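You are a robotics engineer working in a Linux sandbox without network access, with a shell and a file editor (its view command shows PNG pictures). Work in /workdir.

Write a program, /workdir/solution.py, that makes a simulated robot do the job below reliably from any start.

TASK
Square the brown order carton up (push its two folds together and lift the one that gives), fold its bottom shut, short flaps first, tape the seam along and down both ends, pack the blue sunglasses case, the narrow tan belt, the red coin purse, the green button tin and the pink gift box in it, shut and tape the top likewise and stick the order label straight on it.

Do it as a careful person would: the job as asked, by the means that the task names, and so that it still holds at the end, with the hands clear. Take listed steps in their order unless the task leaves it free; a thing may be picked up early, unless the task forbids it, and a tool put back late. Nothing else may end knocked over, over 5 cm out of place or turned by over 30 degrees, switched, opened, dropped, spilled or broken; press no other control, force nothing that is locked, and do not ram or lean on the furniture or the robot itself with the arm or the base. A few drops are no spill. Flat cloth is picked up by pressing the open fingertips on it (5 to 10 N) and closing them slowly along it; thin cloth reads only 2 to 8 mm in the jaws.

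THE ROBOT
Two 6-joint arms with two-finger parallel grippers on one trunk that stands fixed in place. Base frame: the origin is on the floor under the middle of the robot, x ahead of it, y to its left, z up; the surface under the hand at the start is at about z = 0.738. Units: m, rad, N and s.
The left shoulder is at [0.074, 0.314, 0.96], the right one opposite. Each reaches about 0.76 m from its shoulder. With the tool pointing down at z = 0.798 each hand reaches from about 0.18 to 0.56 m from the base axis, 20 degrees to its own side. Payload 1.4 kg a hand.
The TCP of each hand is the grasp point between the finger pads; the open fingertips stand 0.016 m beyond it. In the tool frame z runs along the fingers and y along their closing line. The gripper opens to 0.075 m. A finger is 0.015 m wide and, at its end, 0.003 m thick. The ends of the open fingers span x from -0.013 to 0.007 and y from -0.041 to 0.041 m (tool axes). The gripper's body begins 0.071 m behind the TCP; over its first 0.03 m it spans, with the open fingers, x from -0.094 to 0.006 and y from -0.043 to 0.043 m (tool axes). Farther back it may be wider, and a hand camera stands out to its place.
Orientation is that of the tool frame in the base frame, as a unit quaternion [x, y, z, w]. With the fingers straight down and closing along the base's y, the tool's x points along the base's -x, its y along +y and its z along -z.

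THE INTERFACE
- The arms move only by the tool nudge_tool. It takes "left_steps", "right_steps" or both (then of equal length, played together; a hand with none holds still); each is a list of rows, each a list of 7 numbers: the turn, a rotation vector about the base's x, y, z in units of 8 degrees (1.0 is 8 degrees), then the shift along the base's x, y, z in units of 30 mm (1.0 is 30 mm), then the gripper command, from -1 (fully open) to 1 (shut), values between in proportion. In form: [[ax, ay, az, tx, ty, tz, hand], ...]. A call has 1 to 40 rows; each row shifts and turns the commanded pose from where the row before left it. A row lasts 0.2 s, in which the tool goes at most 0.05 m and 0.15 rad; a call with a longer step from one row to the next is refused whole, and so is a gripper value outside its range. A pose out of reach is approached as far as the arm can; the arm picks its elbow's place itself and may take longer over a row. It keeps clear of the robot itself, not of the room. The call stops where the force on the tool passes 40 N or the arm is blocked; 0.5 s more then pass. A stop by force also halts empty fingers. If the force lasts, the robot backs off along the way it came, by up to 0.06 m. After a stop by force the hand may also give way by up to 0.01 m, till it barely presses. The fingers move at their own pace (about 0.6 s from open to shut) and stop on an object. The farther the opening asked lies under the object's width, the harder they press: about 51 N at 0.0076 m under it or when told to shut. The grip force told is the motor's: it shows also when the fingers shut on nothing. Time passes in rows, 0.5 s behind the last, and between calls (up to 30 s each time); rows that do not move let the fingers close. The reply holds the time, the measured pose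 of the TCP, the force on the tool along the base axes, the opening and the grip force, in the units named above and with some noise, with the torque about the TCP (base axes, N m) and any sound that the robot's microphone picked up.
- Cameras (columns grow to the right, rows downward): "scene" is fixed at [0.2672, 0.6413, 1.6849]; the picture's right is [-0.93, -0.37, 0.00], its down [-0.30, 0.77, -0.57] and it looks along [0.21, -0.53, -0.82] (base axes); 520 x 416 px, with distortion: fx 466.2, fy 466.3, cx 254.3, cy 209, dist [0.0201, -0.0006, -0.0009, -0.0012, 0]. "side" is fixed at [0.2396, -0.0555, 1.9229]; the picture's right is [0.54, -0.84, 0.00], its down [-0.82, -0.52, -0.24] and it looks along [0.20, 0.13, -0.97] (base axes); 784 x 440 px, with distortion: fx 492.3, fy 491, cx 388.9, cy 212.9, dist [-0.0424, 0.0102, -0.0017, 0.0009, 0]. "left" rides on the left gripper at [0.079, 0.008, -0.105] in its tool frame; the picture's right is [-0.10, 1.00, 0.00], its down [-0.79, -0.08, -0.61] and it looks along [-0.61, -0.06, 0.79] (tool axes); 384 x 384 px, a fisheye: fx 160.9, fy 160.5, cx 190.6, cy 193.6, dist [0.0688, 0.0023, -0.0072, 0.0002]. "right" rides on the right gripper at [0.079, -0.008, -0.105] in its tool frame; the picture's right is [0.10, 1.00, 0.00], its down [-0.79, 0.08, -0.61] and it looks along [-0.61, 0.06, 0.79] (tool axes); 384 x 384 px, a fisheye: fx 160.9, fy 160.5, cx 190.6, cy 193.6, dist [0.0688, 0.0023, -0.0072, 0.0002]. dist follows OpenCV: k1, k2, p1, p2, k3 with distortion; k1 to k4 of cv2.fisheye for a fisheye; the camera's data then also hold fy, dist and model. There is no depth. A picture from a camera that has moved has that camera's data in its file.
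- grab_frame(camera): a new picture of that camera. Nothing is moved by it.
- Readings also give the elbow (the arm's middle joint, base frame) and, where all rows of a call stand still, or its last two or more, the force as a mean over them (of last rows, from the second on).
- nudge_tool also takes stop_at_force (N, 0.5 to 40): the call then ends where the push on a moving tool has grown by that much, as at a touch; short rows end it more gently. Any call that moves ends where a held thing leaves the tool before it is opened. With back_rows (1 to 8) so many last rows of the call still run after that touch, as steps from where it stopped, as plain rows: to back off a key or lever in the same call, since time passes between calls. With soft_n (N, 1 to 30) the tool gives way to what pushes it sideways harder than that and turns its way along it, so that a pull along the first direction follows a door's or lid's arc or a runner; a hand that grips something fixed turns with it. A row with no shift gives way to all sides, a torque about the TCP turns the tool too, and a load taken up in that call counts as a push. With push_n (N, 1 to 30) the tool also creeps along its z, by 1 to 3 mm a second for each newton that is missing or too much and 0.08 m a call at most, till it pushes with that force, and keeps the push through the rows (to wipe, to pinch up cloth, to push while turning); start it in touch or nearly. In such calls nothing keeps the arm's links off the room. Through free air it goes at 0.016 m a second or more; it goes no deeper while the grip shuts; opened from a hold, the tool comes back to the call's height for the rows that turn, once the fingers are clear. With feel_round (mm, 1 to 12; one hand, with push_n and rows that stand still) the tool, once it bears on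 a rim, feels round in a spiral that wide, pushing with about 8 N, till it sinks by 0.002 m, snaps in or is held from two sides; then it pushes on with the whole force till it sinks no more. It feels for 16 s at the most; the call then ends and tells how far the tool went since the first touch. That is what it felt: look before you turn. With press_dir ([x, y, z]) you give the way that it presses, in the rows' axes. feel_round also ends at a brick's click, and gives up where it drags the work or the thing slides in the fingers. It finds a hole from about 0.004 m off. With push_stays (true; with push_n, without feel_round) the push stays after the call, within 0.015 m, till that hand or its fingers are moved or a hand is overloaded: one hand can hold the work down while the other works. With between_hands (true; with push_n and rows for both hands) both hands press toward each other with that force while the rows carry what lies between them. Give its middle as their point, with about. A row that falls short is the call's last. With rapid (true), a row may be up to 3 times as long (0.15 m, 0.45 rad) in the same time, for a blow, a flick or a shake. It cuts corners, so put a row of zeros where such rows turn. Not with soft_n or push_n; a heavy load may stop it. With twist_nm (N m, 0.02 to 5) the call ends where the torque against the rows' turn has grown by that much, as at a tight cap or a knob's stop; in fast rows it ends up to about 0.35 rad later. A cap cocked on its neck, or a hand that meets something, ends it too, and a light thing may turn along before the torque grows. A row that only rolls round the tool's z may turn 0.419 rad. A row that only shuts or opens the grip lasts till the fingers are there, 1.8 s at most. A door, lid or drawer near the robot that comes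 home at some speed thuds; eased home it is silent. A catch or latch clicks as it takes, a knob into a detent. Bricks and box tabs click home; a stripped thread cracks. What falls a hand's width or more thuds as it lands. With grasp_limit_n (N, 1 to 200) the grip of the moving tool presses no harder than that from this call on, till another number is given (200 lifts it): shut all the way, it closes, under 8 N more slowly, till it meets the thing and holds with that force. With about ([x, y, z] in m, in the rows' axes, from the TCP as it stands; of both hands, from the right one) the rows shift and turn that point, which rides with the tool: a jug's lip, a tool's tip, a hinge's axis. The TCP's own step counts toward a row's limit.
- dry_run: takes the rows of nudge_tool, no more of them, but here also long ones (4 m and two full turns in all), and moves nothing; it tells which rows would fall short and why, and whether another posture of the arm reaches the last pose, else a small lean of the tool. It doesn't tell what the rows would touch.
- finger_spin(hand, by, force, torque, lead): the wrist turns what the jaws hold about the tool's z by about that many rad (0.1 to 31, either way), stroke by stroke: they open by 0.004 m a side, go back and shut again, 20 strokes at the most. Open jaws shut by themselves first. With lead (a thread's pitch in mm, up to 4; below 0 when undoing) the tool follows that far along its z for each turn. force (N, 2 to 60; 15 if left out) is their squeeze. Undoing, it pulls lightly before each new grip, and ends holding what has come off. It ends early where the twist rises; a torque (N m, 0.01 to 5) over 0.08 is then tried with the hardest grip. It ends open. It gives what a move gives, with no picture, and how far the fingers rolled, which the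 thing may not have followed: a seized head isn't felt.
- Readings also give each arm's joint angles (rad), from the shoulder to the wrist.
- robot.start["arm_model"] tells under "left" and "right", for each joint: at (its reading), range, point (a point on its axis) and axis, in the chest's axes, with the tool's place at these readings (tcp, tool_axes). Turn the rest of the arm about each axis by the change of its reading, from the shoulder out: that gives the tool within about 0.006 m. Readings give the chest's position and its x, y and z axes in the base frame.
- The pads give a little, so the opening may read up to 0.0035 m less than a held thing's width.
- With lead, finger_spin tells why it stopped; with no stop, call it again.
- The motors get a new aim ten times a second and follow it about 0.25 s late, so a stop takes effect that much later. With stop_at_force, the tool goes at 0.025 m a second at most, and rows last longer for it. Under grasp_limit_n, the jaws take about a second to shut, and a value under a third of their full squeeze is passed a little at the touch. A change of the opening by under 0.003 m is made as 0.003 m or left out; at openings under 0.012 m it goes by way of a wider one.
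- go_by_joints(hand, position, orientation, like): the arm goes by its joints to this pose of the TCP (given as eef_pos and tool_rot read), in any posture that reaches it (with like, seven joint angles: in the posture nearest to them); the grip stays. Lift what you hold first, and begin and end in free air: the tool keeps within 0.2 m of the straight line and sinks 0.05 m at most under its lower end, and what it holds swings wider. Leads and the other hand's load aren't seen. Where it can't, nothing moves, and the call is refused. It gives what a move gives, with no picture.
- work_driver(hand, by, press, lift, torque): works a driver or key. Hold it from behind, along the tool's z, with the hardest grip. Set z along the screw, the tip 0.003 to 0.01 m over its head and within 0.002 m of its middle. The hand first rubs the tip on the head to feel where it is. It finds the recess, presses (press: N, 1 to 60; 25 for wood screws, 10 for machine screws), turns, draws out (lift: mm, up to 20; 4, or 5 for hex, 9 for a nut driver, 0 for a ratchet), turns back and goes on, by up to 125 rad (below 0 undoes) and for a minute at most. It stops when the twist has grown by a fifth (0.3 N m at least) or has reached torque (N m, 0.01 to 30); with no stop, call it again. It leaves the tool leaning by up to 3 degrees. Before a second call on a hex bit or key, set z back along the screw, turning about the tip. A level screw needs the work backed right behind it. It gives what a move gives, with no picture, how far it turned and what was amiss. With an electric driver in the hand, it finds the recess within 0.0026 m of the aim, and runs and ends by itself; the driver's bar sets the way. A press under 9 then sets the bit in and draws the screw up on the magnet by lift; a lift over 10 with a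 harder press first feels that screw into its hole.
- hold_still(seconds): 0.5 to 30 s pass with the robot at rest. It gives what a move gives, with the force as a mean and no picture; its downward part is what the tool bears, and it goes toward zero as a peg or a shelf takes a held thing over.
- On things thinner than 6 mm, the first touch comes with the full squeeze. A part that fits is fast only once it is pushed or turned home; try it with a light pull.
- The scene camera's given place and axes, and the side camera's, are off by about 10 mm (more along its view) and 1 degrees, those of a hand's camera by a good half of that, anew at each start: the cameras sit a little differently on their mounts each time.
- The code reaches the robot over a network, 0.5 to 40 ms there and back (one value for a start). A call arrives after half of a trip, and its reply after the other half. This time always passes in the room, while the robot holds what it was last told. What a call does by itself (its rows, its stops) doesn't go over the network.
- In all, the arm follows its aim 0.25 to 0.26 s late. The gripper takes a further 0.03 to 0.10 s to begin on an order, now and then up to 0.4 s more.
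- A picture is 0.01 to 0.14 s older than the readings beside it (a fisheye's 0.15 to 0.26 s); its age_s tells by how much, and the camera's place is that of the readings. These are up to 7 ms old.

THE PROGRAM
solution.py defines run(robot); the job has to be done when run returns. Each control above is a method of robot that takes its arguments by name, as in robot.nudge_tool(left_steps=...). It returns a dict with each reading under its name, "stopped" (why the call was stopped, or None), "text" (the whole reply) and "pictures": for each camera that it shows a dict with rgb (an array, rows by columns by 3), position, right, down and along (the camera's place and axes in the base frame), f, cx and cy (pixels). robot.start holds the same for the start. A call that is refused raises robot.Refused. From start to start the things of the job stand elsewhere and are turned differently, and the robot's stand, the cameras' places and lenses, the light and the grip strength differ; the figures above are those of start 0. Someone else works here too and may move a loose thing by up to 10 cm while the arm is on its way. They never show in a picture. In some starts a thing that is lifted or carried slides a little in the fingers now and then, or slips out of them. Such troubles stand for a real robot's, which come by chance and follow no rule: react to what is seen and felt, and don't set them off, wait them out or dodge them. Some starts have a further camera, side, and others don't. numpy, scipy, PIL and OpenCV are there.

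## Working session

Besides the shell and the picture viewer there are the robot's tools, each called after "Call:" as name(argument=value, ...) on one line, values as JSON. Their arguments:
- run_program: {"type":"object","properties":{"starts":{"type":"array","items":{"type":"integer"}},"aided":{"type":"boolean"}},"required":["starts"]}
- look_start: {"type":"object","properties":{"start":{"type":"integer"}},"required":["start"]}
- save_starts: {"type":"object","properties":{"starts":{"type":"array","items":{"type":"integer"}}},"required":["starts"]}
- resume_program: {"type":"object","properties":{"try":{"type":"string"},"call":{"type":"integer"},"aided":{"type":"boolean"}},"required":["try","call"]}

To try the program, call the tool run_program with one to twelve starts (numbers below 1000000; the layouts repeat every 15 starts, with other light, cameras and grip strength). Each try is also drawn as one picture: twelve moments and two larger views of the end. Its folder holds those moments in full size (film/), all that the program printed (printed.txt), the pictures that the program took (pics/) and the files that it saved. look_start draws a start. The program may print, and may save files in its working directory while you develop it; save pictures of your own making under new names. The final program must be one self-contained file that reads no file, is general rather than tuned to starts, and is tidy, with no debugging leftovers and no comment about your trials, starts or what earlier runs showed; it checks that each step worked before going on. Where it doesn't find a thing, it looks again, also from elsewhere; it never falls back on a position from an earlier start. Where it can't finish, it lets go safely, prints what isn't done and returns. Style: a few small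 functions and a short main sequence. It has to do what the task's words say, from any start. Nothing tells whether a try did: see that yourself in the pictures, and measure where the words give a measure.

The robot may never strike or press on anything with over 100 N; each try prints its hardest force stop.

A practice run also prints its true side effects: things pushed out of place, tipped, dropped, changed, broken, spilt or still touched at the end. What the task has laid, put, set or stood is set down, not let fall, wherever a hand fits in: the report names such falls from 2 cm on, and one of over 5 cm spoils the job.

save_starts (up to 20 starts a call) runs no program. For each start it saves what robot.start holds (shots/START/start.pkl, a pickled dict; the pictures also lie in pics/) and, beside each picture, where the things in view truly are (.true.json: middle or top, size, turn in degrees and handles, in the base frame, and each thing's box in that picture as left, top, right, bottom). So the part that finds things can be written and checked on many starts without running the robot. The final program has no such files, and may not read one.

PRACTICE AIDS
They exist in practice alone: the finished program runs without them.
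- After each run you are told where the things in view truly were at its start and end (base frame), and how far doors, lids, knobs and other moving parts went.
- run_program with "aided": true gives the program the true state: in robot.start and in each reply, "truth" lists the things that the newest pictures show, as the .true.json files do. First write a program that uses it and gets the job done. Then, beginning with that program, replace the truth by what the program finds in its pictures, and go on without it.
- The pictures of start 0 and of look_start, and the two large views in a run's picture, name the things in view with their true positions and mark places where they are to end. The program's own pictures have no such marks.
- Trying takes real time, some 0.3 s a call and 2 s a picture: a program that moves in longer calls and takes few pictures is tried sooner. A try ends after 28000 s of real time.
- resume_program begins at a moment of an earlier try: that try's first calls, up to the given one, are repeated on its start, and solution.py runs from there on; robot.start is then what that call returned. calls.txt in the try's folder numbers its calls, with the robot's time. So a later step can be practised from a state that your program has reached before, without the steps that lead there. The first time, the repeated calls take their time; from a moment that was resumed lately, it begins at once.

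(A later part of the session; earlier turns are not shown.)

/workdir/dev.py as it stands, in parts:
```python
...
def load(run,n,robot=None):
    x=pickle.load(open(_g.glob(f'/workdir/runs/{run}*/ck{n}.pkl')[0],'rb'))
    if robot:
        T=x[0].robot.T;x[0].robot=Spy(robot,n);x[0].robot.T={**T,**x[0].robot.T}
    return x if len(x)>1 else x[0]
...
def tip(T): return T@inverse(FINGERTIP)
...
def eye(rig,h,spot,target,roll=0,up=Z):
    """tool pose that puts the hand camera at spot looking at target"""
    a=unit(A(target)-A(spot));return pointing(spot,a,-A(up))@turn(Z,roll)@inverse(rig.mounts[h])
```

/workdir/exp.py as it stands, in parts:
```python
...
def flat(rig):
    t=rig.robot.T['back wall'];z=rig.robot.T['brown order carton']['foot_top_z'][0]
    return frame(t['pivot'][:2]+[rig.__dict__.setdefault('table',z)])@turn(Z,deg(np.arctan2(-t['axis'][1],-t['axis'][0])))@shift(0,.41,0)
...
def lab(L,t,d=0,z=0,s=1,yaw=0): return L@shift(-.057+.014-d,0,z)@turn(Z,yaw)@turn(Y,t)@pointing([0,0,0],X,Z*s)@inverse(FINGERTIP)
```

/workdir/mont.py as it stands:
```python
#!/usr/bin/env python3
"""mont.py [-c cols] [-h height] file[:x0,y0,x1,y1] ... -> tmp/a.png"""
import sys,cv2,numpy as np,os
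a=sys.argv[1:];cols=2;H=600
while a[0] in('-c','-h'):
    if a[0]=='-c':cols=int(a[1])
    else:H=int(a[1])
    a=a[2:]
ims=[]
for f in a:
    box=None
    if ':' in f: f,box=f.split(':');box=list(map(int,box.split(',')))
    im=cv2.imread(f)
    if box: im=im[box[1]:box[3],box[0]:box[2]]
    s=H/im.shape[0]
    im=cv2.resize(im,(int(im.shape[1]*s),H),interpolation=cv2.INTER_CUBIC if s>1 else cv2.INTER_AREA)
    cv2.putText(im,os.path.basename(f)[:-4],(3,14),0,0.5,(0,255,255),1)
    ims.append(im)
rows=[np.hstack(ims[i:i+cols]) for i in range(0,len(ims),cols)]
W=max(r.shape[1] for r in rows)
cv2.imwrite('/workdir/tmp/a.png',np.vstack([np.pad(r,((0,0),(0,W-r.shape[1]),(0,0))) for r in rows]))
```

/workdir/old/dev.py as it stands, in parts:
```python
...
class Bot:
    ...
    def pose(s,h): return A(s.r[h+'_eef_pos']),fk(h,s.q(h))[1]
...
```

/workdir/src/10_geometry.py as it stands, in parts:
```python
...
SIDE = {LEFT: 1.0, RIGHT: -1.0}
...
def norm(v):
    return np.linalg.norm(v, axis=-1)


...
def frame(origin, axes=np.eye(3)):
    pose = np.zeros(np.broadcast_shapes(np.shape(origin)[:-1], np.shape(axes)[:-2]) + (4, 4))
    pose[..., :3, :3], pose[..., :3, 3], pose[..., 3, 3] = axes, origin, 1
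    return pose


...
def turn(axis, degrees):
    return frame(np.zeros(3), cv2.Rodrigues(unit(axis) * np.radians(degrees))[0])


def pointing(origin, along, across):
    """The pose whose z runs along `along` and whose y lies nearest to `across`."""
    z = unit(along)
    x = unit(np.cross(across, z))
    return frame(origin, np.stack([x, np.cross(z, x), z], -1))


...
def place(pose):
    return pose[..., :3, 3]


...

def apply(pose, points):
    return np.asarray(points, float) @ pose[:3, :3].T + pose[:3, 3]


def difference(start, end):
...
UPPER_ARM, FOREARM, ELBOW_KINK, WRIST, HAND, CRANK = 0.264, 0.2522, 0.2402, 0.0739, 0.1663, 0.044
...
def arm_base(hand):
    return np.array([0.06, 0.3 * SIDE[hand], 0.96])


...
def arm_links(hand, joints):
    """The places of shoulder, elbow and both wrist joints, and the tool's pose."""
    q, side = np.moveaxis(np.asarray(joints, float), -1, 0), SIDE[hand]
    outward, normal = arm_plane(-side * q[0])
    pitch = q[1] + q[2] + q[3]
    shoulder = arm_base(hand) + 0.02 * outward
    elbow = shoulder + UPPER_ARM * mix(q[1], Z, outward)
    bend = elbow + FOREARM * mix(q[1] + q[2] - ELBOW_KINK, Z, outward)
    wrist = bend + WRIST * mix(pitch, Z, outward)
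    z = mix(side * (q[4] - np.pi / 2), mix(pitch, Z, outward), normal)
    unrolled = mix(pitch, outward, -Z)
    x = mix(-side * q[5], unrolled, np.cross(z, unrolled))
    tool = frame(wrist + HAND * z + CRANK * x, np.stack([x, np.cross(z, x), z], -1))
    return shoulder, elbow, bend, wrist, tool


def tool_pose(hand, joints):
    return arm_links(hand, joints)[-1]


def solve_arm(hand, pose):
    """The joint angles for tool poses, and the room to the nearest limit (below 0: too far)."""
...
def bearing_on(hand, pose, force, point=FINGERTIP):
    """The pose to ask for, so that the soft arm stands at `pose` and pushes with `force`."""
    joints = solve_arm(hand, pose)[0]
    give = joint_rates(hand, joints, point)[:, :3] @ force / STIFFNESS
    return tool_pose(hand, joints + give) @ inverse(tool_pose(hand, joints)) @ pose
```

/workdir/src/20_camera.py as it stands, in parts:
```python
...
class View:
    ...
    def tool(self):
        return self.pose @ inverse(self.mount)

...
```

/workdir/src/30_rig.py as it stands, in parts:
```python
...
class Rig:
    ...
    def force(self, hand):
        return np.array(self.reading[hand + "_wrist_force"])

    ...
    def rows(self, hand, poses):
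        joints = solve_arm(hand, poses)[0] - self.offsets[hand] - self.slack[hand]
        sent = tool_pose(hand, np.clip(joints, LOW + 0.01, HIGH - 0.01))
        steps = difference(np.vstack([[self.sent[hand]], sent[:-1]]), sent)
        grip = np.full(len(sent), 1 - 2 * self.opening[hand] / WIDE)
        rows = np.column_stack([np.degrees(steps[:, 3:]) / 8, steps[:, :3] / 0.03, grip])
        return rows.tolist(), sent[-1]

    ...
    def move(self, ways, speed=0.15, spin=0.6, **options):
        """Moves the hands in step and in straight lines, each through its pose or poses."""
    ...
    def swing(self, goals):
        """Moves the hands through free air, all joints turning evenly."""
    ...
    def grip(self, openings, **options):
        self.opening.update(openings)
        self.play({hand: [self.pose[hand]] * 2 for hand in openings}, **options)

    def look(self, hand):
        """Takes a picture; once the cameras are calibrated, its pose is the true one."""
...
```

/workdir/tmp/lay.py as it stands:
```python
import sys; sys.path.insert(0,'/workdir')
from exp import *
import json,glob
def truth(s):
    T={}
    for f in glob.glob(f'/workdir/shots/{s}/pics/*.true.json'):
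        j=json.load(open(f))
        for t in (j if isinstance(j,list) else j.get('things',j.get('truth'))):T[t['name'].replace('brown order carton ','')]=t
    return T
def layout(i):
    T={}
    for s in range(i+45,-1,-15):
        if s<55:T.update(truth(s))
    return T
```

Call:
resume_program(try="047_start4", call=39, aided=true)

```text
start 4: the program ran to its end; ended at 66 s after 16 calls; force stops 0; side effects: ord label is still touched; picture: runs/048_start4/film.png
truly, at the start (base frame, m): brown order carton middle [0.511, 0.155, 0.741], turned -95.0 degrees; blue sunglasses case middle [0.521, 0.509, 0.76], turned -55.0 degrees; brown order carton inside top [0.467, 0.159, 0.828], turned -95.0 degrees; narrow tan belt middle [0.565, 0.595, 0.757], turned -58.0 degrees; red coin purse middle [0.47, 0.43, 0.755], turned -53.0 degrees; green button tin middle [0.617, 0.51, 0.755], turned -38.0 degrees; pink gift box middle [0.419, 0.51, 0.758], turned -64.0 degrees; order label middle [0.549, -0.458, 0.814], turned -74.0 degrees; brown order carton back bottom flap middle [0.403, -0.006, 0.751], turned to 0.0 degrees (shut 90.0, open 0.0); brown order carton right bottom flap middle [0.404, -0.041, 0.744], turned to -0.0 degrees (shut 90.0, open 0.0); brown order carton front bottom flap middle [0.418, 0.163, 0.741], turned to 0.0 degrees (shut 90.0, open 0.0); brown order carton back wall middle [0.497, -0.014, 0.751], turned to 178.0 degrees (shut 90.0, open 0.0); brown order carton left bottom flap middle [0.425, 0.198, 0.748], turned to 0.0 degrees (shut 90.0, open 0.0); brown order carton left wall middle [0.514, 0.19, 0.748], turned to 2.0 degrees (shut 90.0, open 0.0); brown order carton back top flap middle [0.59, -0.022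, 0.751], turned to 0.0 degrees (shut 90.0, open 0.0); cream picking tray middle [0.519, 0.508, 0.745], turned -58.0 degrees
truly, at the end (base frame, m): brown order carton middle [0.485, 0.103, 0.741], turned -105.0 degrees; blue sunglasses case middle [0.521, 0.509, 0.76], turned -55.0 degrees; brown order carton inside top [0.442, 0.115, 0.828], turned -105.0 degrees; narrow tan belt middle [0.565, 0.595, 0.757], turned -58.0 degrees; red coin purse middle [0.47, 0.43, 0.755], turned -53.0 degrees; green button tin middle [0.617, 0.51, 0.755], turned -38.0 degrees; pink gift box middle [0.419, 0.51, 0.758], turned -64.0 degrees; order label middle [0.429, -0.073, 0.78], turned -71.0 degrees; brown order carton back bottom flap middle [0.349, -0.036, 0.751], turned to 0.0 degrees (shut 90.0, open 0.0); brown order carton back wall middle [0.44, -0.061, 0.751], turned to 178.0 degrees (shut 90.0, open 0.0); brown order carton back top flap middle [0.53, -0.085, 0.751], turned to 0.0 degrees (shut 90.0, open 0.0); brown order carton front top flap middle [0.575, 0.078, 0.741], turned to 0.0 degrees (shut 90.0, open 0.0); brown order carton left wall middle [0.494, 0.137, 0.748], turned to 2.0 degrees (shut 90.0, open 0.0); brown order carton left top flap middle [0.581, 0.113, 0.748], turned to 0.0 degrees (shut 90.0, open 0.0); brown order carton front bottom flap middle [0.394, 0.128, 0.741], turned to 0.0 degrees (shut 90.0, open 0.0); brown order carton left bottom flap middle [0.407, 0.161, 0.748], turned to 0.0 degrees (shut 90.0, open 0.0)
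truly, parts that move: brown order carton back bottom flap turns from 90 (shut) to 0 (open) degrees: 0 at the start, 0 to 0 on the way, 0 at the end; brown order carton right bottom flap turns from 90 (shut) to 0 (open) degrees: -0 at the start, -0 to -0 on the way, -0 at the end; brown order carton front bottom flap turns from 90 (shut) to 0 (open) degrees: 0 at the start, 0 to 0 on the way, 0 at the end; brown order carton back wall turns from 90 (shut) to 0 (open) degrees: 178 at the start, 178 to 178 on the way, 178 at the end; brown order carton left bottom flap turns from 90 (shut) to 0 (open) degrees: 0 at the start, 0 to 0 on the way, 0 at the end; brown order carton left wall turns from 90 (shut) to 0 (open) degrees: 2 at the start, 2 to 2 on the way, 2 at the end; brown order carton back top flap turns from 90 (shut) to 0 (open) degrees: 0 at the start, 0 to 0 on the way, 0 at the end; brown order carton right wall turns from 90 (shut) to 0 (open) degrees: 2 at the start, 2 to 2 on the way, 2 at the end
42 0.08 e [ 0 -1 -1] [0 0 0] F [-2 -1  2] T [0.  0.1 0. ] gap 0.1
([0.483, -0.031, 0.798], -60.0, 48, [0.757, 0.839])
43 0.06 e [1 1 0] [0 0 0] F [0 0 2] T [ 0.  0. -0.] gap 0.1
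([0.481, -0.031, 0.787], -60.0, 38, [0.753, 0.821])
44 0.04 e [ 0 -1  1] [0 0 0] F [1 0 1] T [-0.1  0.   0. ] gap 0.1
([0.481, -0.032, 0.777], -60.0, 24, [0.753, 0.801])
45 0.02 e [ 0 -1  1] [0 0 0] F [-2 -1  2] T [ 0.   0.1 -0. ] gap 0.1
([0.482, -0.031, 0.767], -60.0, 6, [0.753, 0.781])
46 0.006 e [2 2 7] [ 1 -1  0] F [-2 -1  4] T [ 0.1 -0.   0.1] gap 0.1
([0.486, -0.028, 0.762], -60.0, 2, [0.751, 0.773])
CK 47
48 open e [1 1 5] [1 0 0] F [0 0 1] T [ 0.1 -0.   0. ] gap 8.2
([0.484, -0.029, 0.76], -60.0, 1, [0.753, 0.767])
49 0.015 e [ 0  0 -1] [0 0 0] F [ 1  1 -1] T [-0.  0.  0.] gap 8.2
([0.471, -0.038, 0.758], -63.0, 6, [0.753, 0.763])
50 0.04 e [ 0 -1 -1] [0 0 0] F [ 0  2 -2] T [ 0.  0. -0.] gap 8.2
([0.452, -0.053, 0.758], -66.0, 7, [0.753, 0.763])
51 up e [ 1 -2  1] [0 0 0] F [ 1  1 -3] T [ 0. -0.  0.] gap 8.2
([0.428, -0.073, 0.78], -71.0, 48, [0.753, 0.807])
53 press e [ 1 -2  1] [0 0 0] F [ 1  0 -2] T [0. 0. 0.] gap 8.2
([0.428, -0.073, 0.78], -71.0, 44, [0.753, 0.807])
55 end e [ 1 -2  1] [0 0 0] F [ 1  1 -2] T [-0. -0. -0.] gap 8.2
([0.429, -0.073, 0.78], -71.0, 41, [0.753, 0.808])
```

```bash
cd /workdir && python3 mont.py -c 3 -h 480 runs/048_start4/v/*.png
```

```text
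(no output)
```

View /workdir/tmp/a.png

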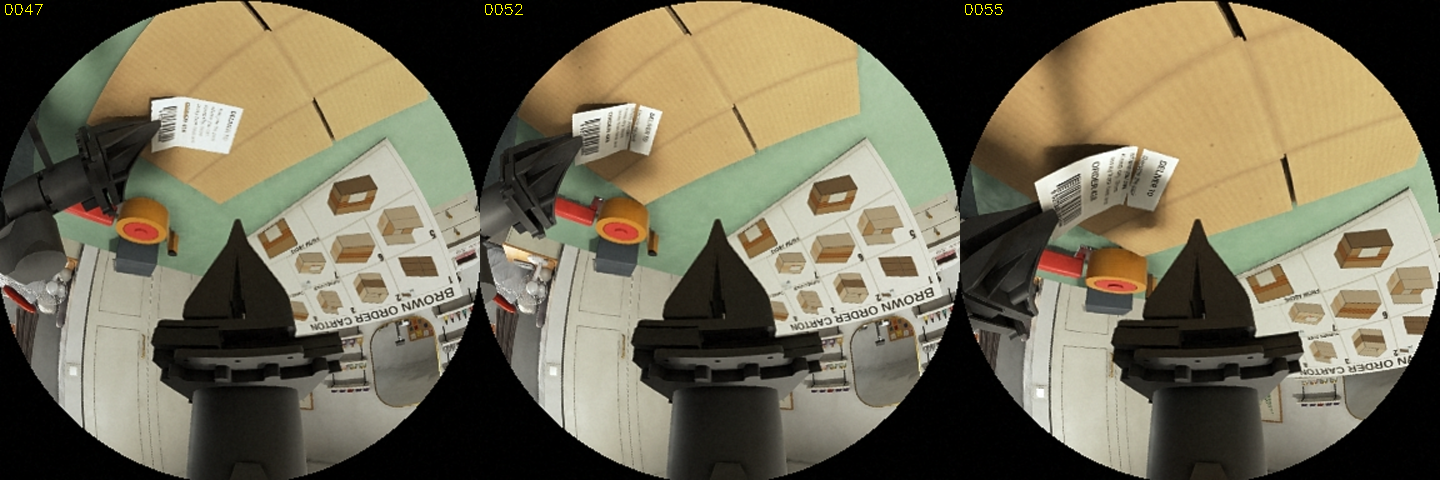

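```bash
cd /workdir && cat > solution.py <<'E'
import sys; sys.path.insert(0,'/workdir')
from exp import *
def run(robot):
    rig,L,s=load('048',47,robot)
    def rep(tag):
        t=rig.robot.now.get('order label');print(tag,rig.force(RIGHT).round(),rig.force(LEFT).round(),t and (t['centre'],t['yaw'],t['tilt'],t['foot_top_z']))
    pr=lambda x,z,f:bearing_on(LEFT,tip(frame(apply(L,[x,0,z]))@turn(Z,-40)@turn(Y,-25)@pointing([0,0,0],-Z,Y)),-f*Z)
    rig.move({RIGHT:lab(L,35,0,.012,s),LEFT:pr(.012,.03,0)},.08);rig.move({LEFT:pr(.012,0,8)},.04);rep('hold')
    rig.grip({RIGHT:.008});rep('open')
    for d in (.01,.02,.03,.04):
        rig.move({RIGHT:lab(L,35,d,.012,s)},.02);rep(d)
    rig.move({RIGHT:lab(L,35,.1,.05,s)},.05);rep('up')
    rig.move({LEFT:pr(0,.05,0)});rig.look(LEFT);rep('free')
    for x in(-.015,-.045):
        rig.move({LEFT:[pr(x,.02,0),pr(x,0,6),pr(x,0,6),pr(x,.02,0)]},.06);rep(x)
    rig.move({LEFT:pr(0,.05,0)});rig.look(LEFT);rep('end')
E
```

```text
(no output)
```

Call:
resume_program(try="048_start4", call=47, aided=true)

```text
start 4: the program ran to its end; ended at 76 s after 14 calls; force stops 0; side effects: none; picture: runs/049_start4/film.png
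truly, at the start (base frame, m): brown order carton middle [0.511, 0.155, 0.741], turned -95.0 degrees; blue sunglasses case middle [0.521, 0.509, 0.76], turned -55.0 degrees; brown order carton inside top [0.467, 0.159, 0.828], turned -95.0 degrees; narrow tan belt middle [0.565, 0.595, 0.757], turned -58.0 degrees; red coin purse middle [0.47, 0.43, 0.755], turned -53.0 degrees; green button tin middle [0.617, 0.51, 0.755], turned -38.0 degrees; pink gift box middle [0.419, 0.51, 0.758], turned -64.0 degrees; order label middle [0.549, -0.458, 0.814], turned -74.0 degrees; brown order carton back bottom flap middle [0.403, -0.006, 0.751], turned to 0.0 degrees (shut 90.0, open 0.0); brown order carton right bottom flap middle [0.404, -0.041, 0.744], turned to -0.0 degrees (shut 90.0, open 0.0); brown order carton front bottom flap middle [0.418, 0.163, 0.741], turned to 0.0 degrees (shut 90.0, open 0.0); brown order carton back wall middle [0.497, -0.014, 0.751], turned to 178.0 degrees (shut 90.0, open 0.0); brown order carton left bottom flap middle [0.425, 0.198, 0.748], turned to 0.0 degrees (shut 90.0, open 0.0); brown order carton left wall middle [0.514, 0.19, 0.748], turned to 2.0 degrees (shut 90.0, open 0.0); brown order carton back top flap middle [0.59, -0.022, 0.751], turned to 0.0 degrees (shut 90.0, open 0.0); cream picking tray middle [0.519, 0.508, 0.745], turned -58.0 degrees
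truly, at the end (base frame, m): brown order carton middle [0.518, 0.158, 0.741], turned -96.0 degrees; blue sunglasses case middle [0.521, 0.509, 0.76], turned -55.0 degrees; brown order carton inside top [0.474, 0.162, 0.828], turned -96.0 degrees; narrow tan belt middle [0.565, 0.595, 0.757], turned -58.0 degrees; red coin purse middle [0.47, 0.43, 0.755], turned -53.0 degrees; green button tin middle [0.617, 0.51, 0.755], turned -38.0 degrees; pink gift box middle [0.419, 0.51, 0.758], turned -64.0 degrees; order label middle [0.481, -0.031, 0.753], turned -62.0 degrees; brown order carton back wall middle [0.499, -0.011, 0.751], turned to 178.0 degrees (shut 90.0, open 0.0); brown order carton back bottom flap middle [0.406, -0.001, 0.751], turned to 0.0 degrees (shut 90.0, open 0.0); brown order carton right bottom flap middle [0.406, -0.036, 0.744], turned to 0.3 degrees (shut 90.0, open 0.0); brown order carton back top flap middle [0.593, -0.022, 0.751], turned to 0.0 degrees (shut 90.0, open 0.0); brown order carton front bottom flap middle [0.425, 0.168, 0.741], turned to 0.3 degrees (shut 90.0, open 0.0); brown order carton front top flap middle [0.611, 0.147, 0.741], turned to -0.0 degrees (shut 90.0, open 0.0); brown order carton left wall middle [0.522, 0.192, 0.748], turned to 2.0 degrees (shut 90.0, open 0.0); brown order carton left bottom flap middle [0.432, 0.202, 0.748], turned to 0.0 degrees (shut 90.0, open 0.0)
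truly, parts that move: brown order carton back bottom flap turns from 90 (shut) to 0 (open) degrees: 0 at the start, 0 to 0 on the way, 0 at the end; brown order carton right bottom flap turns from 90 (shut) to 0 (open) degrees: -0 at the start, -0 to 0.3 on the way, 0.3 at the end; brown order carton front bottom flap turns from 90 (shut) to 0 (open) degrees: 0 at the start, 0 to 0.3 on the way, 0.3 at the end; brown order carton back wall turns from 90 (shut) to 0 (open) degrees: 178 at the start, 178 to 178 on the way, 178 at the end; brown order carton left bottom flap turns from 90 (shut) to 0 (open) degrees: 0 at the start, 0 to 0 on the way, 0 at the end; brown order carton left wall turns from 90 (shut) to 0 (open) degrees: 2 at the start, 2 to 2 on the way, 2 at the end; brown order carton back top flap turns from 90 (shut) to 0 (open) degrees: 0 at the start, 0 to 0 on the way, 0 at the end; brown order carton left top flap turns from 90 (shut) to 0 (open) degrees: 0 at the start, 0 to 0 on the way, 0 at the end
hold [ 3.  3. -4.] [-2.  1. 14.] ([0.484, -0.03, 0.761], -62.0, 1, [0.749, 0.773])
open [1. 2. 1.] [-2.  2. 14.] ([0.483, -0.03, 0.76], -62.0, 1, [0.749, 0.771])
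0.01 [ 1. -1. -2.] [-3.  2. 14.] ([0.481, -0.031, 0.755], -62.0, 1, [0.749, 0.76])
0.02 [ 1.  1. -2.] [-2.  2. 14.] ([0.481, -0.031, 0.752], -62.0, 1, [0.749, 0.755])
0.03 [-1. -0. -1.] [-2.  1. 14.] ([0.481, -0.031, 0.752], -62.0, 1, [0.749, 0.755])
0.04 [-1.  1. -2.] [-2.  2. 14.] ([0.481, -0.031, 0.752], -62.0, 1, [0.749, 0.754])
up [ 1.  0. -1.] [-2.  2. 15.] ([0.481, -0.031, 0.751], -62.0, 1, [0.749, 0.754])
free [ 1.  1. -2.] [-0.  1. -1.] ([0.481, -0.031, 0.753], -62.0, 0, [0.753, 0.753])
-0.015 [-0.  0. -1.] [ 1. -0. -2.] ([0.481, -0.031, 0.753], -62.0, 0, [0.753, 0.753])
-0.045 [ 0.  0. -2.] [-1.  0. -1.] ([0.481, -0.031, 0.753], -62.0, 0, [0.753, 0.753])
end [ 1.  1. -2.] [-2.  1. -0.] ([0.481, -0.031, 0.753], -62.0, 0, [0.753, 0.753])
```

```bash
cd /workdir && python3 mont.py -c 3 -h 400 runs/049_start4/v/*.png
```

```text
(no output)
```

View /workdir/tmp/a.png

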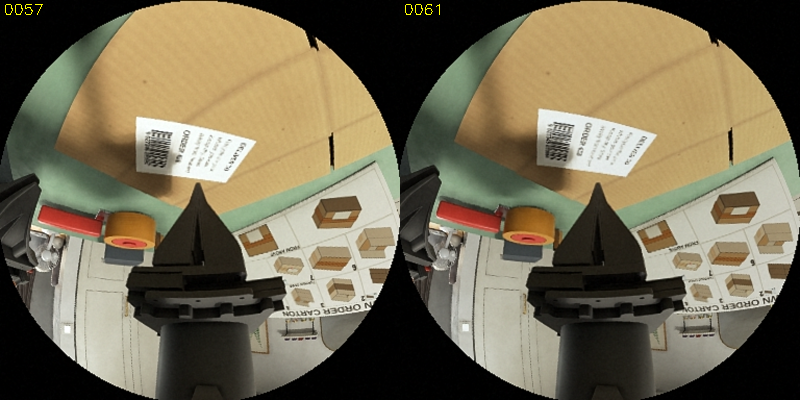

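```bash
cd /workdir && python3 mont.py -c 5 -h 300 $(for i in 15 16 17 18 19 20 21 22 23 24 25 26 27 28 29 30 31 32 33 35; do echo shots/$i/pics/000_scene.png; done)
```

```text
(no output)
```

View /workdir/tmp/a.png

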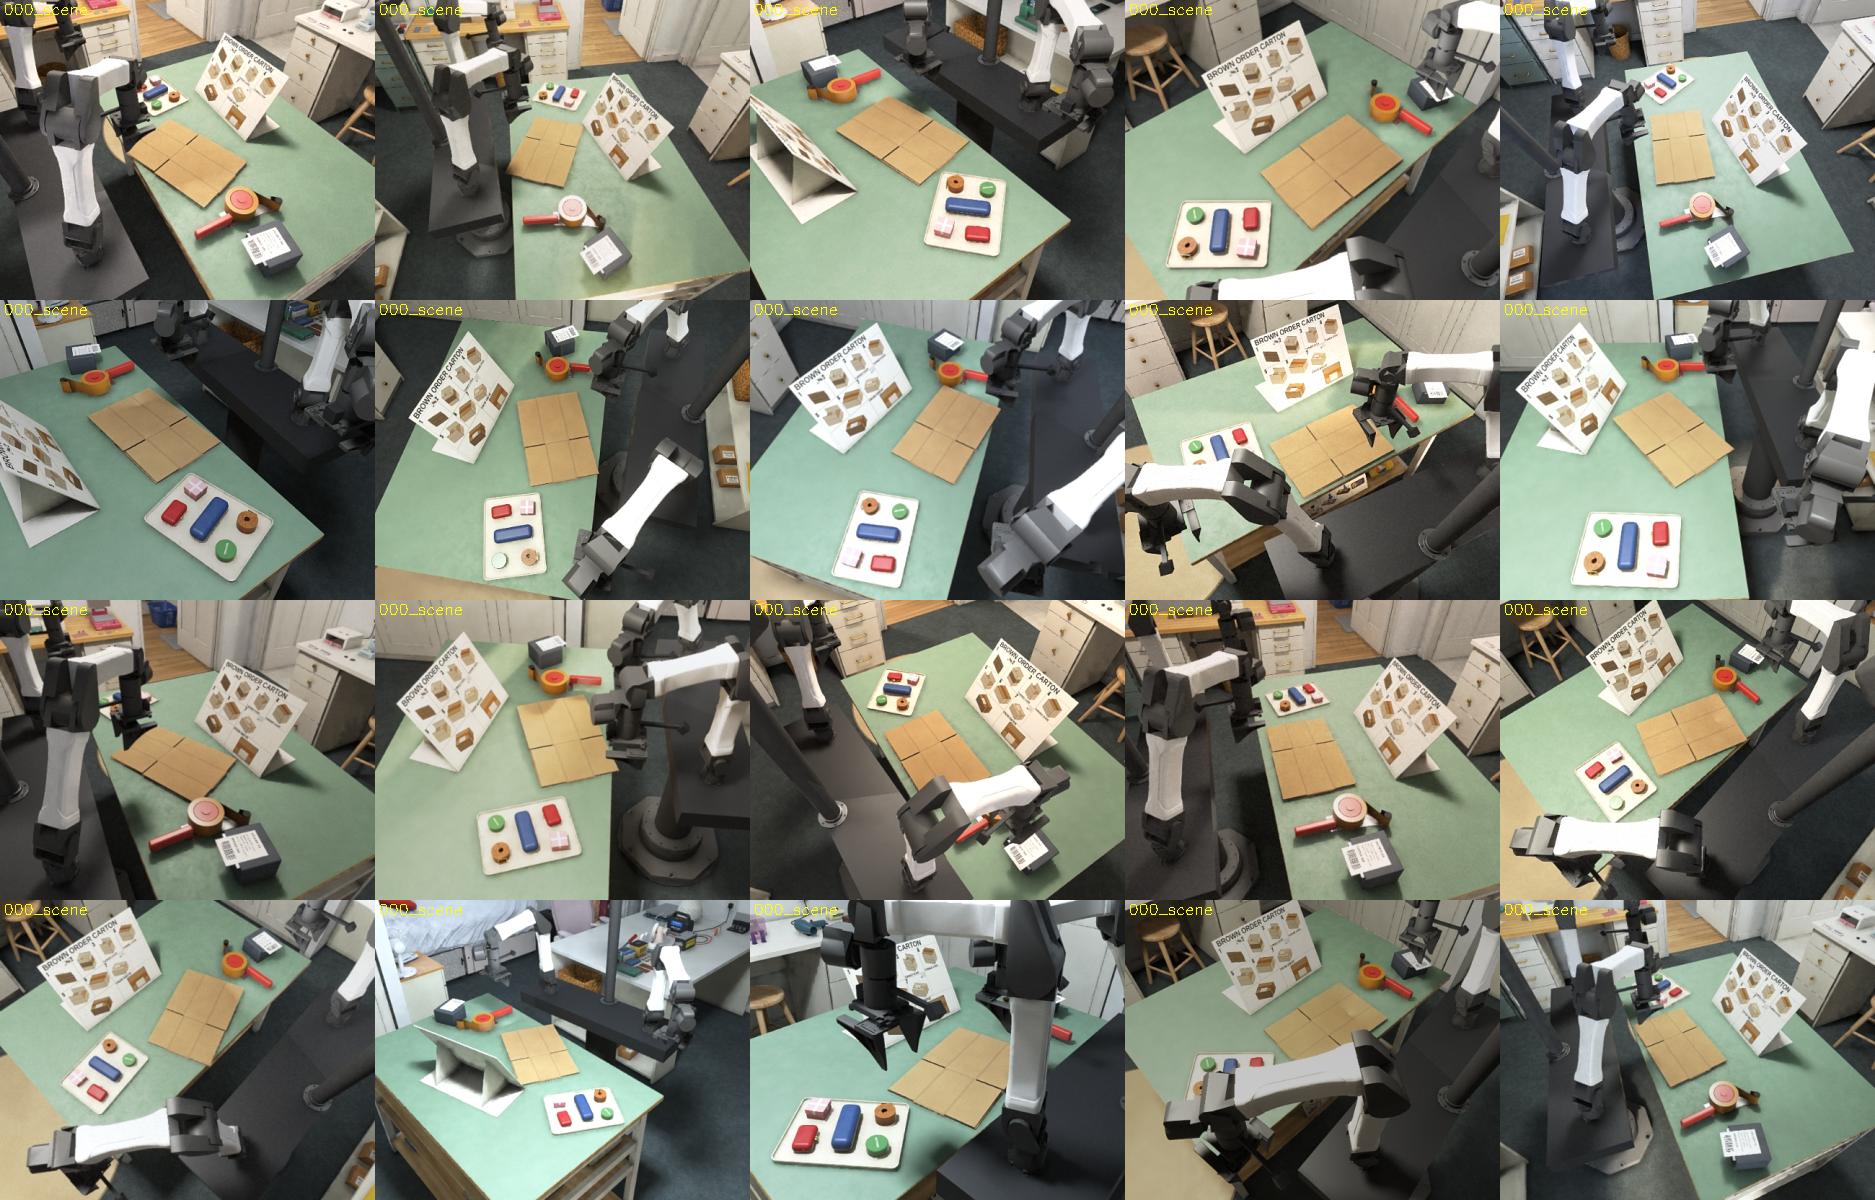

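```bash
cd /workdir && python3 - <<'E'
s=open('src/10_geometry.py').read()
s=s.replace('''    """The places of shoulder, elbow and both wrist joints, and the tool's pose."""''','''    """The places of shoulder, elbow, both wrist joints and the wrist motor; the tool's pose."""''')
s=s.replace("return shoulder, elbow, bend, wrist, tool","return shoulder, elbow, bend, wrist, wrist - 0.05 * unrolled, tool")
s=s.replace('''def apply(pose, points):
    return np.asarray(points, float) @ pose[:3, :3].T + pose[:3, 3]
''','''def apply(pose, points):
    origin = place(pose) if pose.ndim == 2 else place(pose)[..., None, :]
    return np.asarray(points, float) @ pose[..., :3, :3].swapaxes(-1, -2) + origin
''')
s+='''def beads(start, end, count):
    """Balls (x, y, z, radius) in a line."""
    return np.linspace(start, end, count)


def hand_balls(gap):
    """Balls that fill a hand, in its tool frame."""
    finger = np.vstack([beads((0.004, 0.002, 0.013, 0.003), (-0.006, 0.012, -0.05, 0.013), 6),
                        beads((-0.01, 0.002, 0.013, 0.003), (-0.06, 0.012, -0.05, 0.013), 6)])
    finger[:, 1] += gap / 2
    rails = [beads((x, -0.032, -0.083, 0.013), (x, 0.032, -0.083, 0.013), 4)
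             for x in (-0.082, -0.006)]
    return np.vstack([finger, finger * [1, -1, 1, 1], *rails,
                      beads((-CRANK, 0, -0.1, 0.033), (-CRANK, 0, -0.16, 0.033), 3),
                      beads((0, 0, -0.14, 0.012), (0.06, 0, -0.13, 0.012), 4),
                      [(0.086, 0, -0.118, 0.026)]])


def arm_balls(hand, joints, in_hand):
    """The middles and radii of balls that fill an arm; `in_hand` are those on its tool."""
    *links, tool = arm_links(hand, joints)
    stations = np.r_[np.linspace(0.25, 2, 10), 3, 4]
    weights = np.array([np.interp(stations, range(5), row) for row in np.eye(5)]).T
    middles = np.concatenate([weights @ np.stack(links, -2), apply(tool, in_hand[:, :3])], -2)
    return middles, np.r_[weights @ [0.045, 0.065, 0.043, 0.036, 0.04], in_hand[:, 3]]


'''
open('src/10_geometry.py','w').write(s)
E
cat > solution.py <<'E'
import sys; sys.path.insert(0,'/workdir')
from exp import *
def run(robot):
    rig=Rig(robot);rng=np.random.default_rng(0);out=[]
    rig.swing({h:pointing([.35,.35*SIDE[h],1.0],[.6,0,-1],Y) for h in HANDS})
    for k in range(260):
        Q={};rows={};c=rng.uniform([.25,-.1,.85],[.5,.2,1.1])
        for h in HANDS:
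            while True:
                o=c+rng.normal(0,.07,3) if k<180 else rng.uniform([.1,-.1,.8],[.4,.6,1.1])*[1,SIDE[h],1]
                P=frame(o,Rotation.random(random_state=rng).as_matrix());q,m=solve_arm(h,P)
                if m>.05 and P[2,2]<.1:break
            Q[h]=np.linspace(solve_arm(h,rig.sent[h])[0],q,41)[1:];rows[h+'_steps']=rig.rows(h,tool_pose(h,Q[h]))[0]
        try:out.append((Q,robot.dry_run(**rows)['text']))
        except robot.Refused as e:print(e)
    pickle.dump(out,open('dry.pkl','wb'))
E
```

```text
(no output)
```

Call:
run_program(starts=[4], aided=true)

```text
start 4: the program crashed; ended at 3 s after 1 calls; force stops 0; side effects: none; picture: runs/050_start4/film.png
truly, at the start (base frame, m): brown order carton middle [0.511, 0.155, 0.741], turned -95.0 degrees; blue sunglasses case middle [0.521, 0.509, 0.76], turned -55.0 degrees; brown order carton inside top [0.467, 0.159, 0.828], turned -95.0 degrees; narrow tan belt middle [0.565, 0.595, 0.757], turned -58.0 degrees; red coin purse middle [0.47, 0.43, 0.755], turned -53.0 degrees; green button tin middle [0.617, 0.51, 0.755], turned -38.0 degrees; pink gift box middle [0.419, 0.51, 0.758], turned -64.0 degrees; order label middle [0.549, -0.458, 0.814], turned -74.0 degrees; brown order carton back bottom flap middle [0.403, -0.006, 0.751], turned to 0.0 degrees (shut 90.0, open 0.0); brown order carton right bottom flap middle [0.404, -0.041, 0.744], turned to -0.0 degrees (shut 90.0, open 0.0); brown order carton front bottom flap middle [0.418, 0.163, 0.741], turned to 0.0 degrees (shut 90.0, open 0.0); brown order carton back wall middle [0.497, -0.014, 0.751], turned to 178.0 degrees (shut 90.0, open 0.0); brown order carton left bottom flap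 middle [0.425, 0.198, 0.748], turned to 0.0 degrees (shut 90.0, open 0.0); brown order carton left wall middle [0.514, 0.19, 0.748], turned to 2.0 degrees (shut 90.0, open 0.0); brown order carton back top flap middle [0.59, -0.022, 0.751], turned to 0.0 degrees (shut 90.0, open 0.0); cream picking tray middle [0.519, 0.508, 0.745], turned -58.0 degrees
truly, at the end (base frame, m): blue sunglasses case middle [0.521, 0.509, 0.76], turned -55.0 degrees; brown order carton inside top [0.467, 0.159, 0.828], turned -95.0 degrees; narrow tan belt middle [0.565, 0.595, 0.757], turned -58.0 degrees; red coin purse middle [0.47, 0.43, 0.755], turned -53.0 degrees; green button tin middle [0.617, 0.51, 0.755], turned -38.0 degrees; pink gift box middle [0.419, 0.51, 0.758], turned -64.0 degrees; order label middle [0.549, -0.458, 0.814], turned -74.0 degrees; red tape gun middle [0.488, -0.281, 0.768], turned 3.0 degrees; brown order carton left bottom flap middle [0.425, 0.198, 0.748], turned to 0.0 degrees (shut 90.0, open 0.0); brown order carton front bottom flap middle [0.418, 0.163, 0.741], turned to 0.0 degrees (shut 90.0, open 0.0); label feeder middle [0.574, -0.451, 0.777], turned -74.0 degrees; brown order carton left wall middle [0.514, 0.19, 0.748], turned to 2.0 degrees (shut 90.0, open 0.0); cream picking tray middle [0.519, 0.508, 0.745], turned -58.0 degrees; brown order carton left top flap middle [0.604, 0.183, 0.748], turned to 0.0 degrees (shut 90.0, open 0.0); brown order carton right bottom flap middle [0.404, -0.041, 0.744], turned to -0.0 degrees (shut 90.0, open 0.0); brown order carton front top flap middle [0.605, 0.147, 0.741], turned to 0.0 degrees (shut 90.0, open 0.0)
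truly, parts that move: brown order carton back bottom flap turns from 90 (shut) to 0 (open) degrees: 0 at the start, 0 to 0 on the way, 0 at the end; brown order carton right bottom flap turns from 90 (shut) to 0 (open) degrees: -0 at the start, -0 to -0 on the way, -0 at the end; brown order carton front bottom flap turns from 90 (shut) to 0 (open) degrees: 0 at the start, 0 to 0 on the way, 0 at the end; brown order carton back wall turns from 90 (shut) to 0 (open) degrees: 178 at the start, 178 to 178 on the way, 178 at the end; brown order carton left bottom flap turns from 90 (shut) to 0 (open) degrees: 0 at the start, 0 to 0 on the way, 0 at the end; brown order carton left wall turns from 90 (shut) to 0 (open) degrees: 2 at the start, 2 to 2 on the way, 2 at the end; brown order carton back top flap turns from 90 (shut) to 0 (open) degrees: 0 at the start, 0 to 0 on the way, 0 at the end; brown order carton left top flap turns from 90 (shut) to 0 (open) degrees: 0 at the start, 0 to 0 on the way, 0 at the end
Traceback (most recent call last):
  File "solution.py", line 5, in run
    rig.swing({h:pointing([.35,.35*SIDE[h],1.0],[.6,0,-1],Y) for h in HANDS})
    ~~~~~~~~~^^^^^^^^^^^^^^^^^^^^^^^^^^^^^^^^^^^^^^^^^^^^^^^^^^^^^^^^^^^^^^^^
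  File "/workdir/src/30_rig.py", line 74, in swing
    return self.play({hand: path[1:] for hand, path in paths.items()})
           ~~~~~~~~~^^^^^^^^^^^^^^^^^^^^^^^^^^^^^^^^^^^^^^^^^^^^^^^^^^
  File "/workdir/dev.py", line 50, in _play2
    with open('log.pkl','ab') as f: pickle.dump(dict(n=s.robot.n,opening=dict(s.opening),slack=dict(s.slack),sent=dict(s.sent),pose=dict(s.pose),felt={h:s.felt_pose(h) for h in HANDS},truth=s.robot.now,r={k:v for k,v in s.reading.items() if k not in('pictures','truth','text')}),f)
                                    ~~~~~~~~~~~^^^^^^^^^^^^^^^^^^^^^^^^^^^^^^^^^^^^^^^^^^^^^^^^^^^^^^^^^^^^^^^^^^^^^^^^^^^^^^^^^^^^^^^^^^^^^^^^^^^^^^^^^^^^^^^^^^^^^^^^^^^^^^^^^^^^^^^^^^^^^^^^^^^^^^^^^^^^^^^^^^^^^^^^^^^^^^^^^^^^^^^^^^^^^^^^^^^^^^^^^^^^^^^^^^^^^^^^^^^^^^^^^^^^^^^^^^
AttributeError: Can't get local object 'Robot.__getattr__.<locals>.call'
```

```bash
cd /workdir && cat > tmp/t.py <<'E'
from lay import *
import re,collections
D=pickle.load(open('/workdir/runs/050_start4/dry.pkl','rb'))
print(D[0][1][:700]);print(D[1][1][:500])
print(collections.Counter(w for Q,t in D for w in set(re.findall(r'row \d+: ([a-z ,\']+)',t))))
E
cd tmp; python3 t.py
```

```text
Traceback (most recent call last):
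  File "/workdir/tmp/t.py", line 3, in <module>
    D=pickle.load(open('/workdir/runs/050_start4/dry.pkl','rb'))
                  ~~~~^^^^^^^^^^^^^^^^^^^^^^^^^^^^^^^^^^^^^^^^^
FileNotFoundError: [Errno 2] No such file or directory: '/workdir/runs/050_start4/dry.pkl'
```

```bash
cd /workdir && sed -i 's/rig=Rig(robot)/rig=Rig(Spy(robot))/' solution.py
```

```text
(no output)
```

Call:
run_program(starts=[4], aided=true)

```text
start 4: the program ran to its end; ended at 11 s after 261 calls; force stops 0; side effects: none; picture: runs/051_start4/film.png
truly, at the start (base frame, m): brown order carton middle [0.511, 0.155, 0.741], turned -95.0 degrees; blue sunglasses case middle [0.521, 0.509, 0.76], turned -55.0 degrees; brown order carton inside top [0.467, 0.159, 0.828], turned -95.0 degrees; narrow tan belt middle [0.565, 0.595, 0.757], turned -58.0 degrees; red coin purse middle [0.47, 0.43, 0.755], turned -53.0 degrees; green button tin middle [0.617, 0.51, 0.755], turned -38.0 degrees; pink gift box middle [0.419, 0.51, 0.758], turned -64.0 degrees; order label middle [0.549, -0.458, 0.814], turned -74.0 degrees; brown order carton back bottom flap middle [0.403, -0.006, 0.751], turned to 0.0 degrees (shut 90.0, open 0.0); brown order carton right bottom flap middle [0.404, -0.041, 0.744], turned to -0.0 degrees (shut 90.0, open 0.0); brown order carton front bottom flap middle [0.418, 0.163, 0.741], turned to 0.0 degrees (shut 90.0, open 0.0); brown order carton back wall middle [0.497, -0.014, 0.751], turned to 178.0 degrees (shut 90.0, open 0.0); brown order carton left bottom flap middle [0.425, 0.198, 0.748], turned to 0.0 degrees (shut 90.0, open 0.0); brown order carton left wall middle [0.514, 0.19, 0.748], turned to 2.0 degrees (shut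 90.0, open 0.0); brown order carton back top flap middle [0.59, -0.022, 0.751], turned to 0.0 degrees (shut 90.0, open 0.0); cream picking tray middle [0.519, 0.508, 0.745], turned -58.0 degrees
truly, at the end (base frame, m): blue sunglasses case middle [0.521, 0.509, 0.76], turned -55.0 degrees; brown order carton inside top [0.467, 0.159, 0.828], turned -95.0 degrees; narrow tan belt middle [0.565, 0.595, 0.757], turned -58.0 degrees; red coin purse middle [0.47, 0.43, 0.755], turned -53.0 degrees; green button tin middle [0.617, 0.51, 0.755], turned -38.0 degrees; pink gift box middle [0.419, 0.51, 0.758], turned -64.0 degrees; order label middle [0.549, -0.458, 0.814], turned -74.0 degrees; red tape gun middle [0.488, -0.281, 0.768], turned 3.0 degrees; brown order carton left bottom flap middle [0.425, 0.198, 0.748], turned to 0.0 degrees (shut 90.0, open 0.0); brown order carton front bottom flap middle [0.418, 0.163, 0.741], turned to 0.0 degrees (shut 90.0, open 0.0); label feeder middle [0.574, -0.451, 0.777], turned -74.0 degrees; brown order carton left wall middle [0.514, 0.19, 0.748], turned to 2.0 degrees (shut 90.0, open 0.0); cream picking tray middle [0.519, 0.508, 0.745], turned -58.0 degrees; brown order carton left top flap middle [0.604, 0.183, 0.748], turned to 0.0 degrees (shut 90.0, open 0.0); brown order carton right bottom flap middle [0.404, -0.041, 0.744], turned to -0.0 degrees (shut 90.0, open 0.0); brown order carton front top flap middle [0.605, 0.147, 0.741], turned to 0.0 degrees (shut 90.0, open 0.0)
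truly, parts that move: brown order carton back bottom flap turns from 90 (shut) to 0 (open) degrees: 0 at the start, 0 to 0 on the way, 0 at the end; brown order carton right bottom flap turns from 90 (shut) to 0 (open) degrees: -0 at the start, -0 to -0 on the way, -0 at the end; brown order carton front bottom flap turns from 90 (shut) to 0 (open) degrees: 0 at the start, 0 to 0 on the way, 0 at the end; brown order carton back wall turns from 90 (shut) to 0 (open) degrees: 178 at the start, 178 to 178 on the way, 178 at the end; brown order carton left bottom flap turns from 90 (shut) to 0 (open) degrees: 0 at the start, 0 to 0 on the way, 0 at the end; brown order carton left wall turns from 90 (shut) to 0 (open) degrees: 2 at the start, 2 to 2 on the way, 2 at the end; brown order carton back top flap turns from 90 (shut) to 0 (open) degrees: 0 at the start, 0 to 0 on the way, 0 at the end; brown order carton left top flap turns from 90 (shut) to 0 (open) degrees: 0 at the start, 0 to 0 on the way, 0 at the end
```

```bash
cd /workdir/tmp; sed -i 's/050_/051_/' t.py; python3 t.py
```

```text
every row is in reach
right hand would fall short: row 37, 38, 39, 40 (row 37: the arm would meet the robot's body; short by 0.016 m and 0.052 rad; no clear posture reaches the last pose from here)
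Counter({'the arm would meet the other arm': 58, "the arm would meet the robot's body": 42})
```

```bash
cd /workdir/tmp; cat > t.py <<'E'
from lay import *
import re,collections
D=pickle.load(open('/workdir/runs/051_start4/dry.pkl','rb'))
hb=hand_balls(.075);names=['arm']*9+['bend','wrist','motor']+['fing']*24+['rail']*8+['cyl']*3+['brk']*4+['cam']
o=[];b=[]
for Q,t in D:
    hits=[(int(r),h,w) for h,r,w in re.findall(r'(left|right) hand would fall short: [^(]*\(row (\d+): ([a-z ,\']+)',t)]
    B={h:arm_balls(h,Q[h],hb) for h in HANDS}
    d=norm(B[LEFT][0][:,:,None]-B[RIGHT][0][:,None])-B[LEFT][1][:,None]-B[RIGHT][1]
    if not hits: 
        if d.min()<.02:print('free',d.min().round(3),end=';')
        continue
    r,h,w=min(hits)
    if 'other' in w:
        i,j=np.unravel_index(d[r-1].argmin(),d.shape[1:]);o.append((round(d[r-1].min()*1000),round(d[r-2].min()*1000),names[i],names[j]))
    else:
        P,R=B[h];P=P[r-1][3:];R=R[3:]
        e=norm(np.maximum(abs(P-[0,0,.86])-[.1,.4,.03],0))-R;i=e.argmin()
        e2=norm(P[5:,:2]-arm_base(h)[:2])-R[5:];j=e2.argmin()
        b.append((round(e[i]*1000),names[i+3],(P[i]*1000).round().astype(int).tolist(),round(e2[j]*1000),round((norm(P[:,:2]-[-.03,0])-R).min()*1000)))
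print(sorted(o))
for x in sorted(b):print(x)
E
python3 t.py
```

```text
free -0.002;free -0.014;free -0.033;free 0.014;free 0.007;free -0.01;free 0.011;free -0.013;free 0.014;free 0.007;free -0.001;free 0.002;free -0.024;free -0.026;free -0.058;free -0.027;free 0.016;free -0.018;free -0.004;free 0.017;free -0.015;free 0.01;free -0.028;free 0.015;free -0.019;free -0.008;free -0.008;free 0.018;free -0.011;free 0.004;free -0.039;free -0.0;free -0.085;free -0.061;free -0.014;free -0.008;free -0.038;free -0.037;free -0.024;free -0.02;free -0.014;free -0.003;free -0.003;free -0.028;free -0.043;free 0.015;free 0.014;free 0.014;free 0.009;free -0.022;free -0.049;free -0.037;free -0.02;free -0.004;free 0.019;free -0.019;free 0.014;free -0.006;free -0.074;free -0.078;free -0.005;free -0.052;free -0.014;free -0.025;free 0.01;free -0.037;[(-40, -29, 'cyl', 'cam'), (-34, -19, 'cam', 'cyl'), (-32, -31, 'bend', 'arm'), (-31, -29, 'cam', 'fing'), (-29, -23, 'cam', 'wrist'), (-29, -5, 'bend', 'motor'), (-28, -11, 'cyl', 'motor'), (-26, -26, 'cyl', 'fing'), (-22, -10, 'fing', 'cyl'), (-19, -16, 'fing', 'rail'), (-19, -4, 'motor', 'fing'), (-18, -12, 'fing', 'fing'), (-18, 2, 'motor', 'cam'), (-16, -9, 'fing', 'rail'), (-15, -16, 'cam', 'fing'), (-15, -10, 'cyl', 'fing'), (-15, 0, 'fing', 'motor'), (-14, 0, 'fing', 'motor'), (-14, 2, 'motor', 'motor'), (-11, 5, 'fing', 'motor'), (-10, -9, 'fing', 'cyl'), (-10, -3, 'motor', 'fing'), (-10, 5, 'arm', 'motor'), (-10, 10, 'motor', 'fing'), (-9, -9, 'fing', 'rail'), (-9, 3, 'motor', 'motor'), (-7, 2, 'motor', 'fing'), (-5, 5, 'fing', 'wrist'), (-5, 12, 'motor', 'motor'), (-4, 4, 'motor', 'fing'), (-4, 11, 'wrist', 'fing'), (-4, 18, 'fing', 'motor'), (-3, 5, 'wrist', 'rail'), (-3, 16, 'fing', 'motor'), (-2, 10, 'arm', 'motor'), (-2, 18, 'motor',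 'motor'), (0, -16, 'fing', 'fing'), (2, 2, 'arm', 'wrist'), (2, 9, 'rail', 'motor'), (2, 18, 'rail', 'motor'), (3, 10, 'fing', 'bend'), (3, 18, 'rail', 'fing'), (4, 15, 'arm', 'motor'), (5, 17, 'rail', 'fing'), (5, 19, 'motor', 'fing'), (6, 20, 'rail', 'motor'), (6, 30, 'wrist', 'motor'), (7, 15, 'cyl', 'fing'), (7, 23, 'arm', 'rail'), (8, 6, 'motor', 'fing'), (8, 31, 'brk', 'rail'), (9, 15, 'motor', 'cyl'), (10, 11, 'fing', 'motor'), (10, 33, 'motor', 'bend'), (12, 27, 'rail', 'motor'), (14, 20, 'motor', 'fing'), (14, 21, 'arm', 'arm'), (15, 32, 'bend', 'rail')]
(-26, 'cam', [22, 6, 870], 183, 26)
(-26, 'cam', [97, -214, 885], 44, 223)
(-22, 'motor', [102, -36, 907], 161, 91)
(-6, 'cam', [120, -39, 869], 175, 129)
(-5, 'cam', [119, -147, 898], 138, 134)
(-2, 'cam', [124, -36, 871], 205, 97)
(2, 'rail', [108, 126, 903], 204, 93)
(6, 'fing', [110, -391, 893], 14, 133)
(8, 'wrist', [105, 65, 934], 227, 79)
(9, 'cam', [126, 58, 913], 225, 126)
(11, 'fing', [112, -151, 898], 153, 134)
(20, 'cam', [126, 264, 928], 49, 272)
(23, 'fing', [97, 127, 922], 68, 73)
(28, 'bend', [159, 97, 929], 168, 155)
(30, 'fing', [140, -168, 907], 48, 210)
(33, 'motor', [170, 58, 912], 87, 156)
(35, 'fing', [142, -28, 903], 153, 156)
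(36, 'cam', [114, 241, 950], 54, 183)
(41, 'cyl', [142, -26, 950], 212, 92)
(45, 'fing', [158, -99, 881], 153, 170)
(46, 'cam', [172, 2, 876], 152, 176)
(46, 'fing', [129, 126, 940], 43, 110)
(46, 'fing', [149, 225, 922], -30, 214)
(49, 'cam', [175, 139, 826], 315, 104)
(49, 'fing', [162, -66, 872], 115, 189)
(50, 'arm', [190, -6, 928], 274, 139)
(51, 'cam', [177, -95, 838], 174, 175)
(51, 'wrist', [187, -39, 832], 236, 148)
(52, 'fing', [149, 344, 914], -7, 167)
(54, 'cam', [178, -164, 812], 113, 239)
(54, 'fing', [157, -380, 846], 123, 339)
(55, 'fing', [158, -96, 847], 165, 204)
(56, 'fing', [159, -106, 824], 186, 180)
(56, 'fing', [165, -139, 829], 158, 210)
(56, 'fing', [169, 159, 866], 113, 218)
(58, 'fing', [158, 418, 829], 147, 371)
(59, 'fing', [162, 342, 844], 107, 307)
(60, 'fing', [173, 62, 852], 214, 163)
(62, 'fing', [165, 266, 821], 62, 248)
(63, 'fing', [176, -98, 866], 179, 177)
(93, 'cam', [107, 345, 1008], 39, 238)
(98, 'cam', [68, 341, 1014], -32, 200)
```

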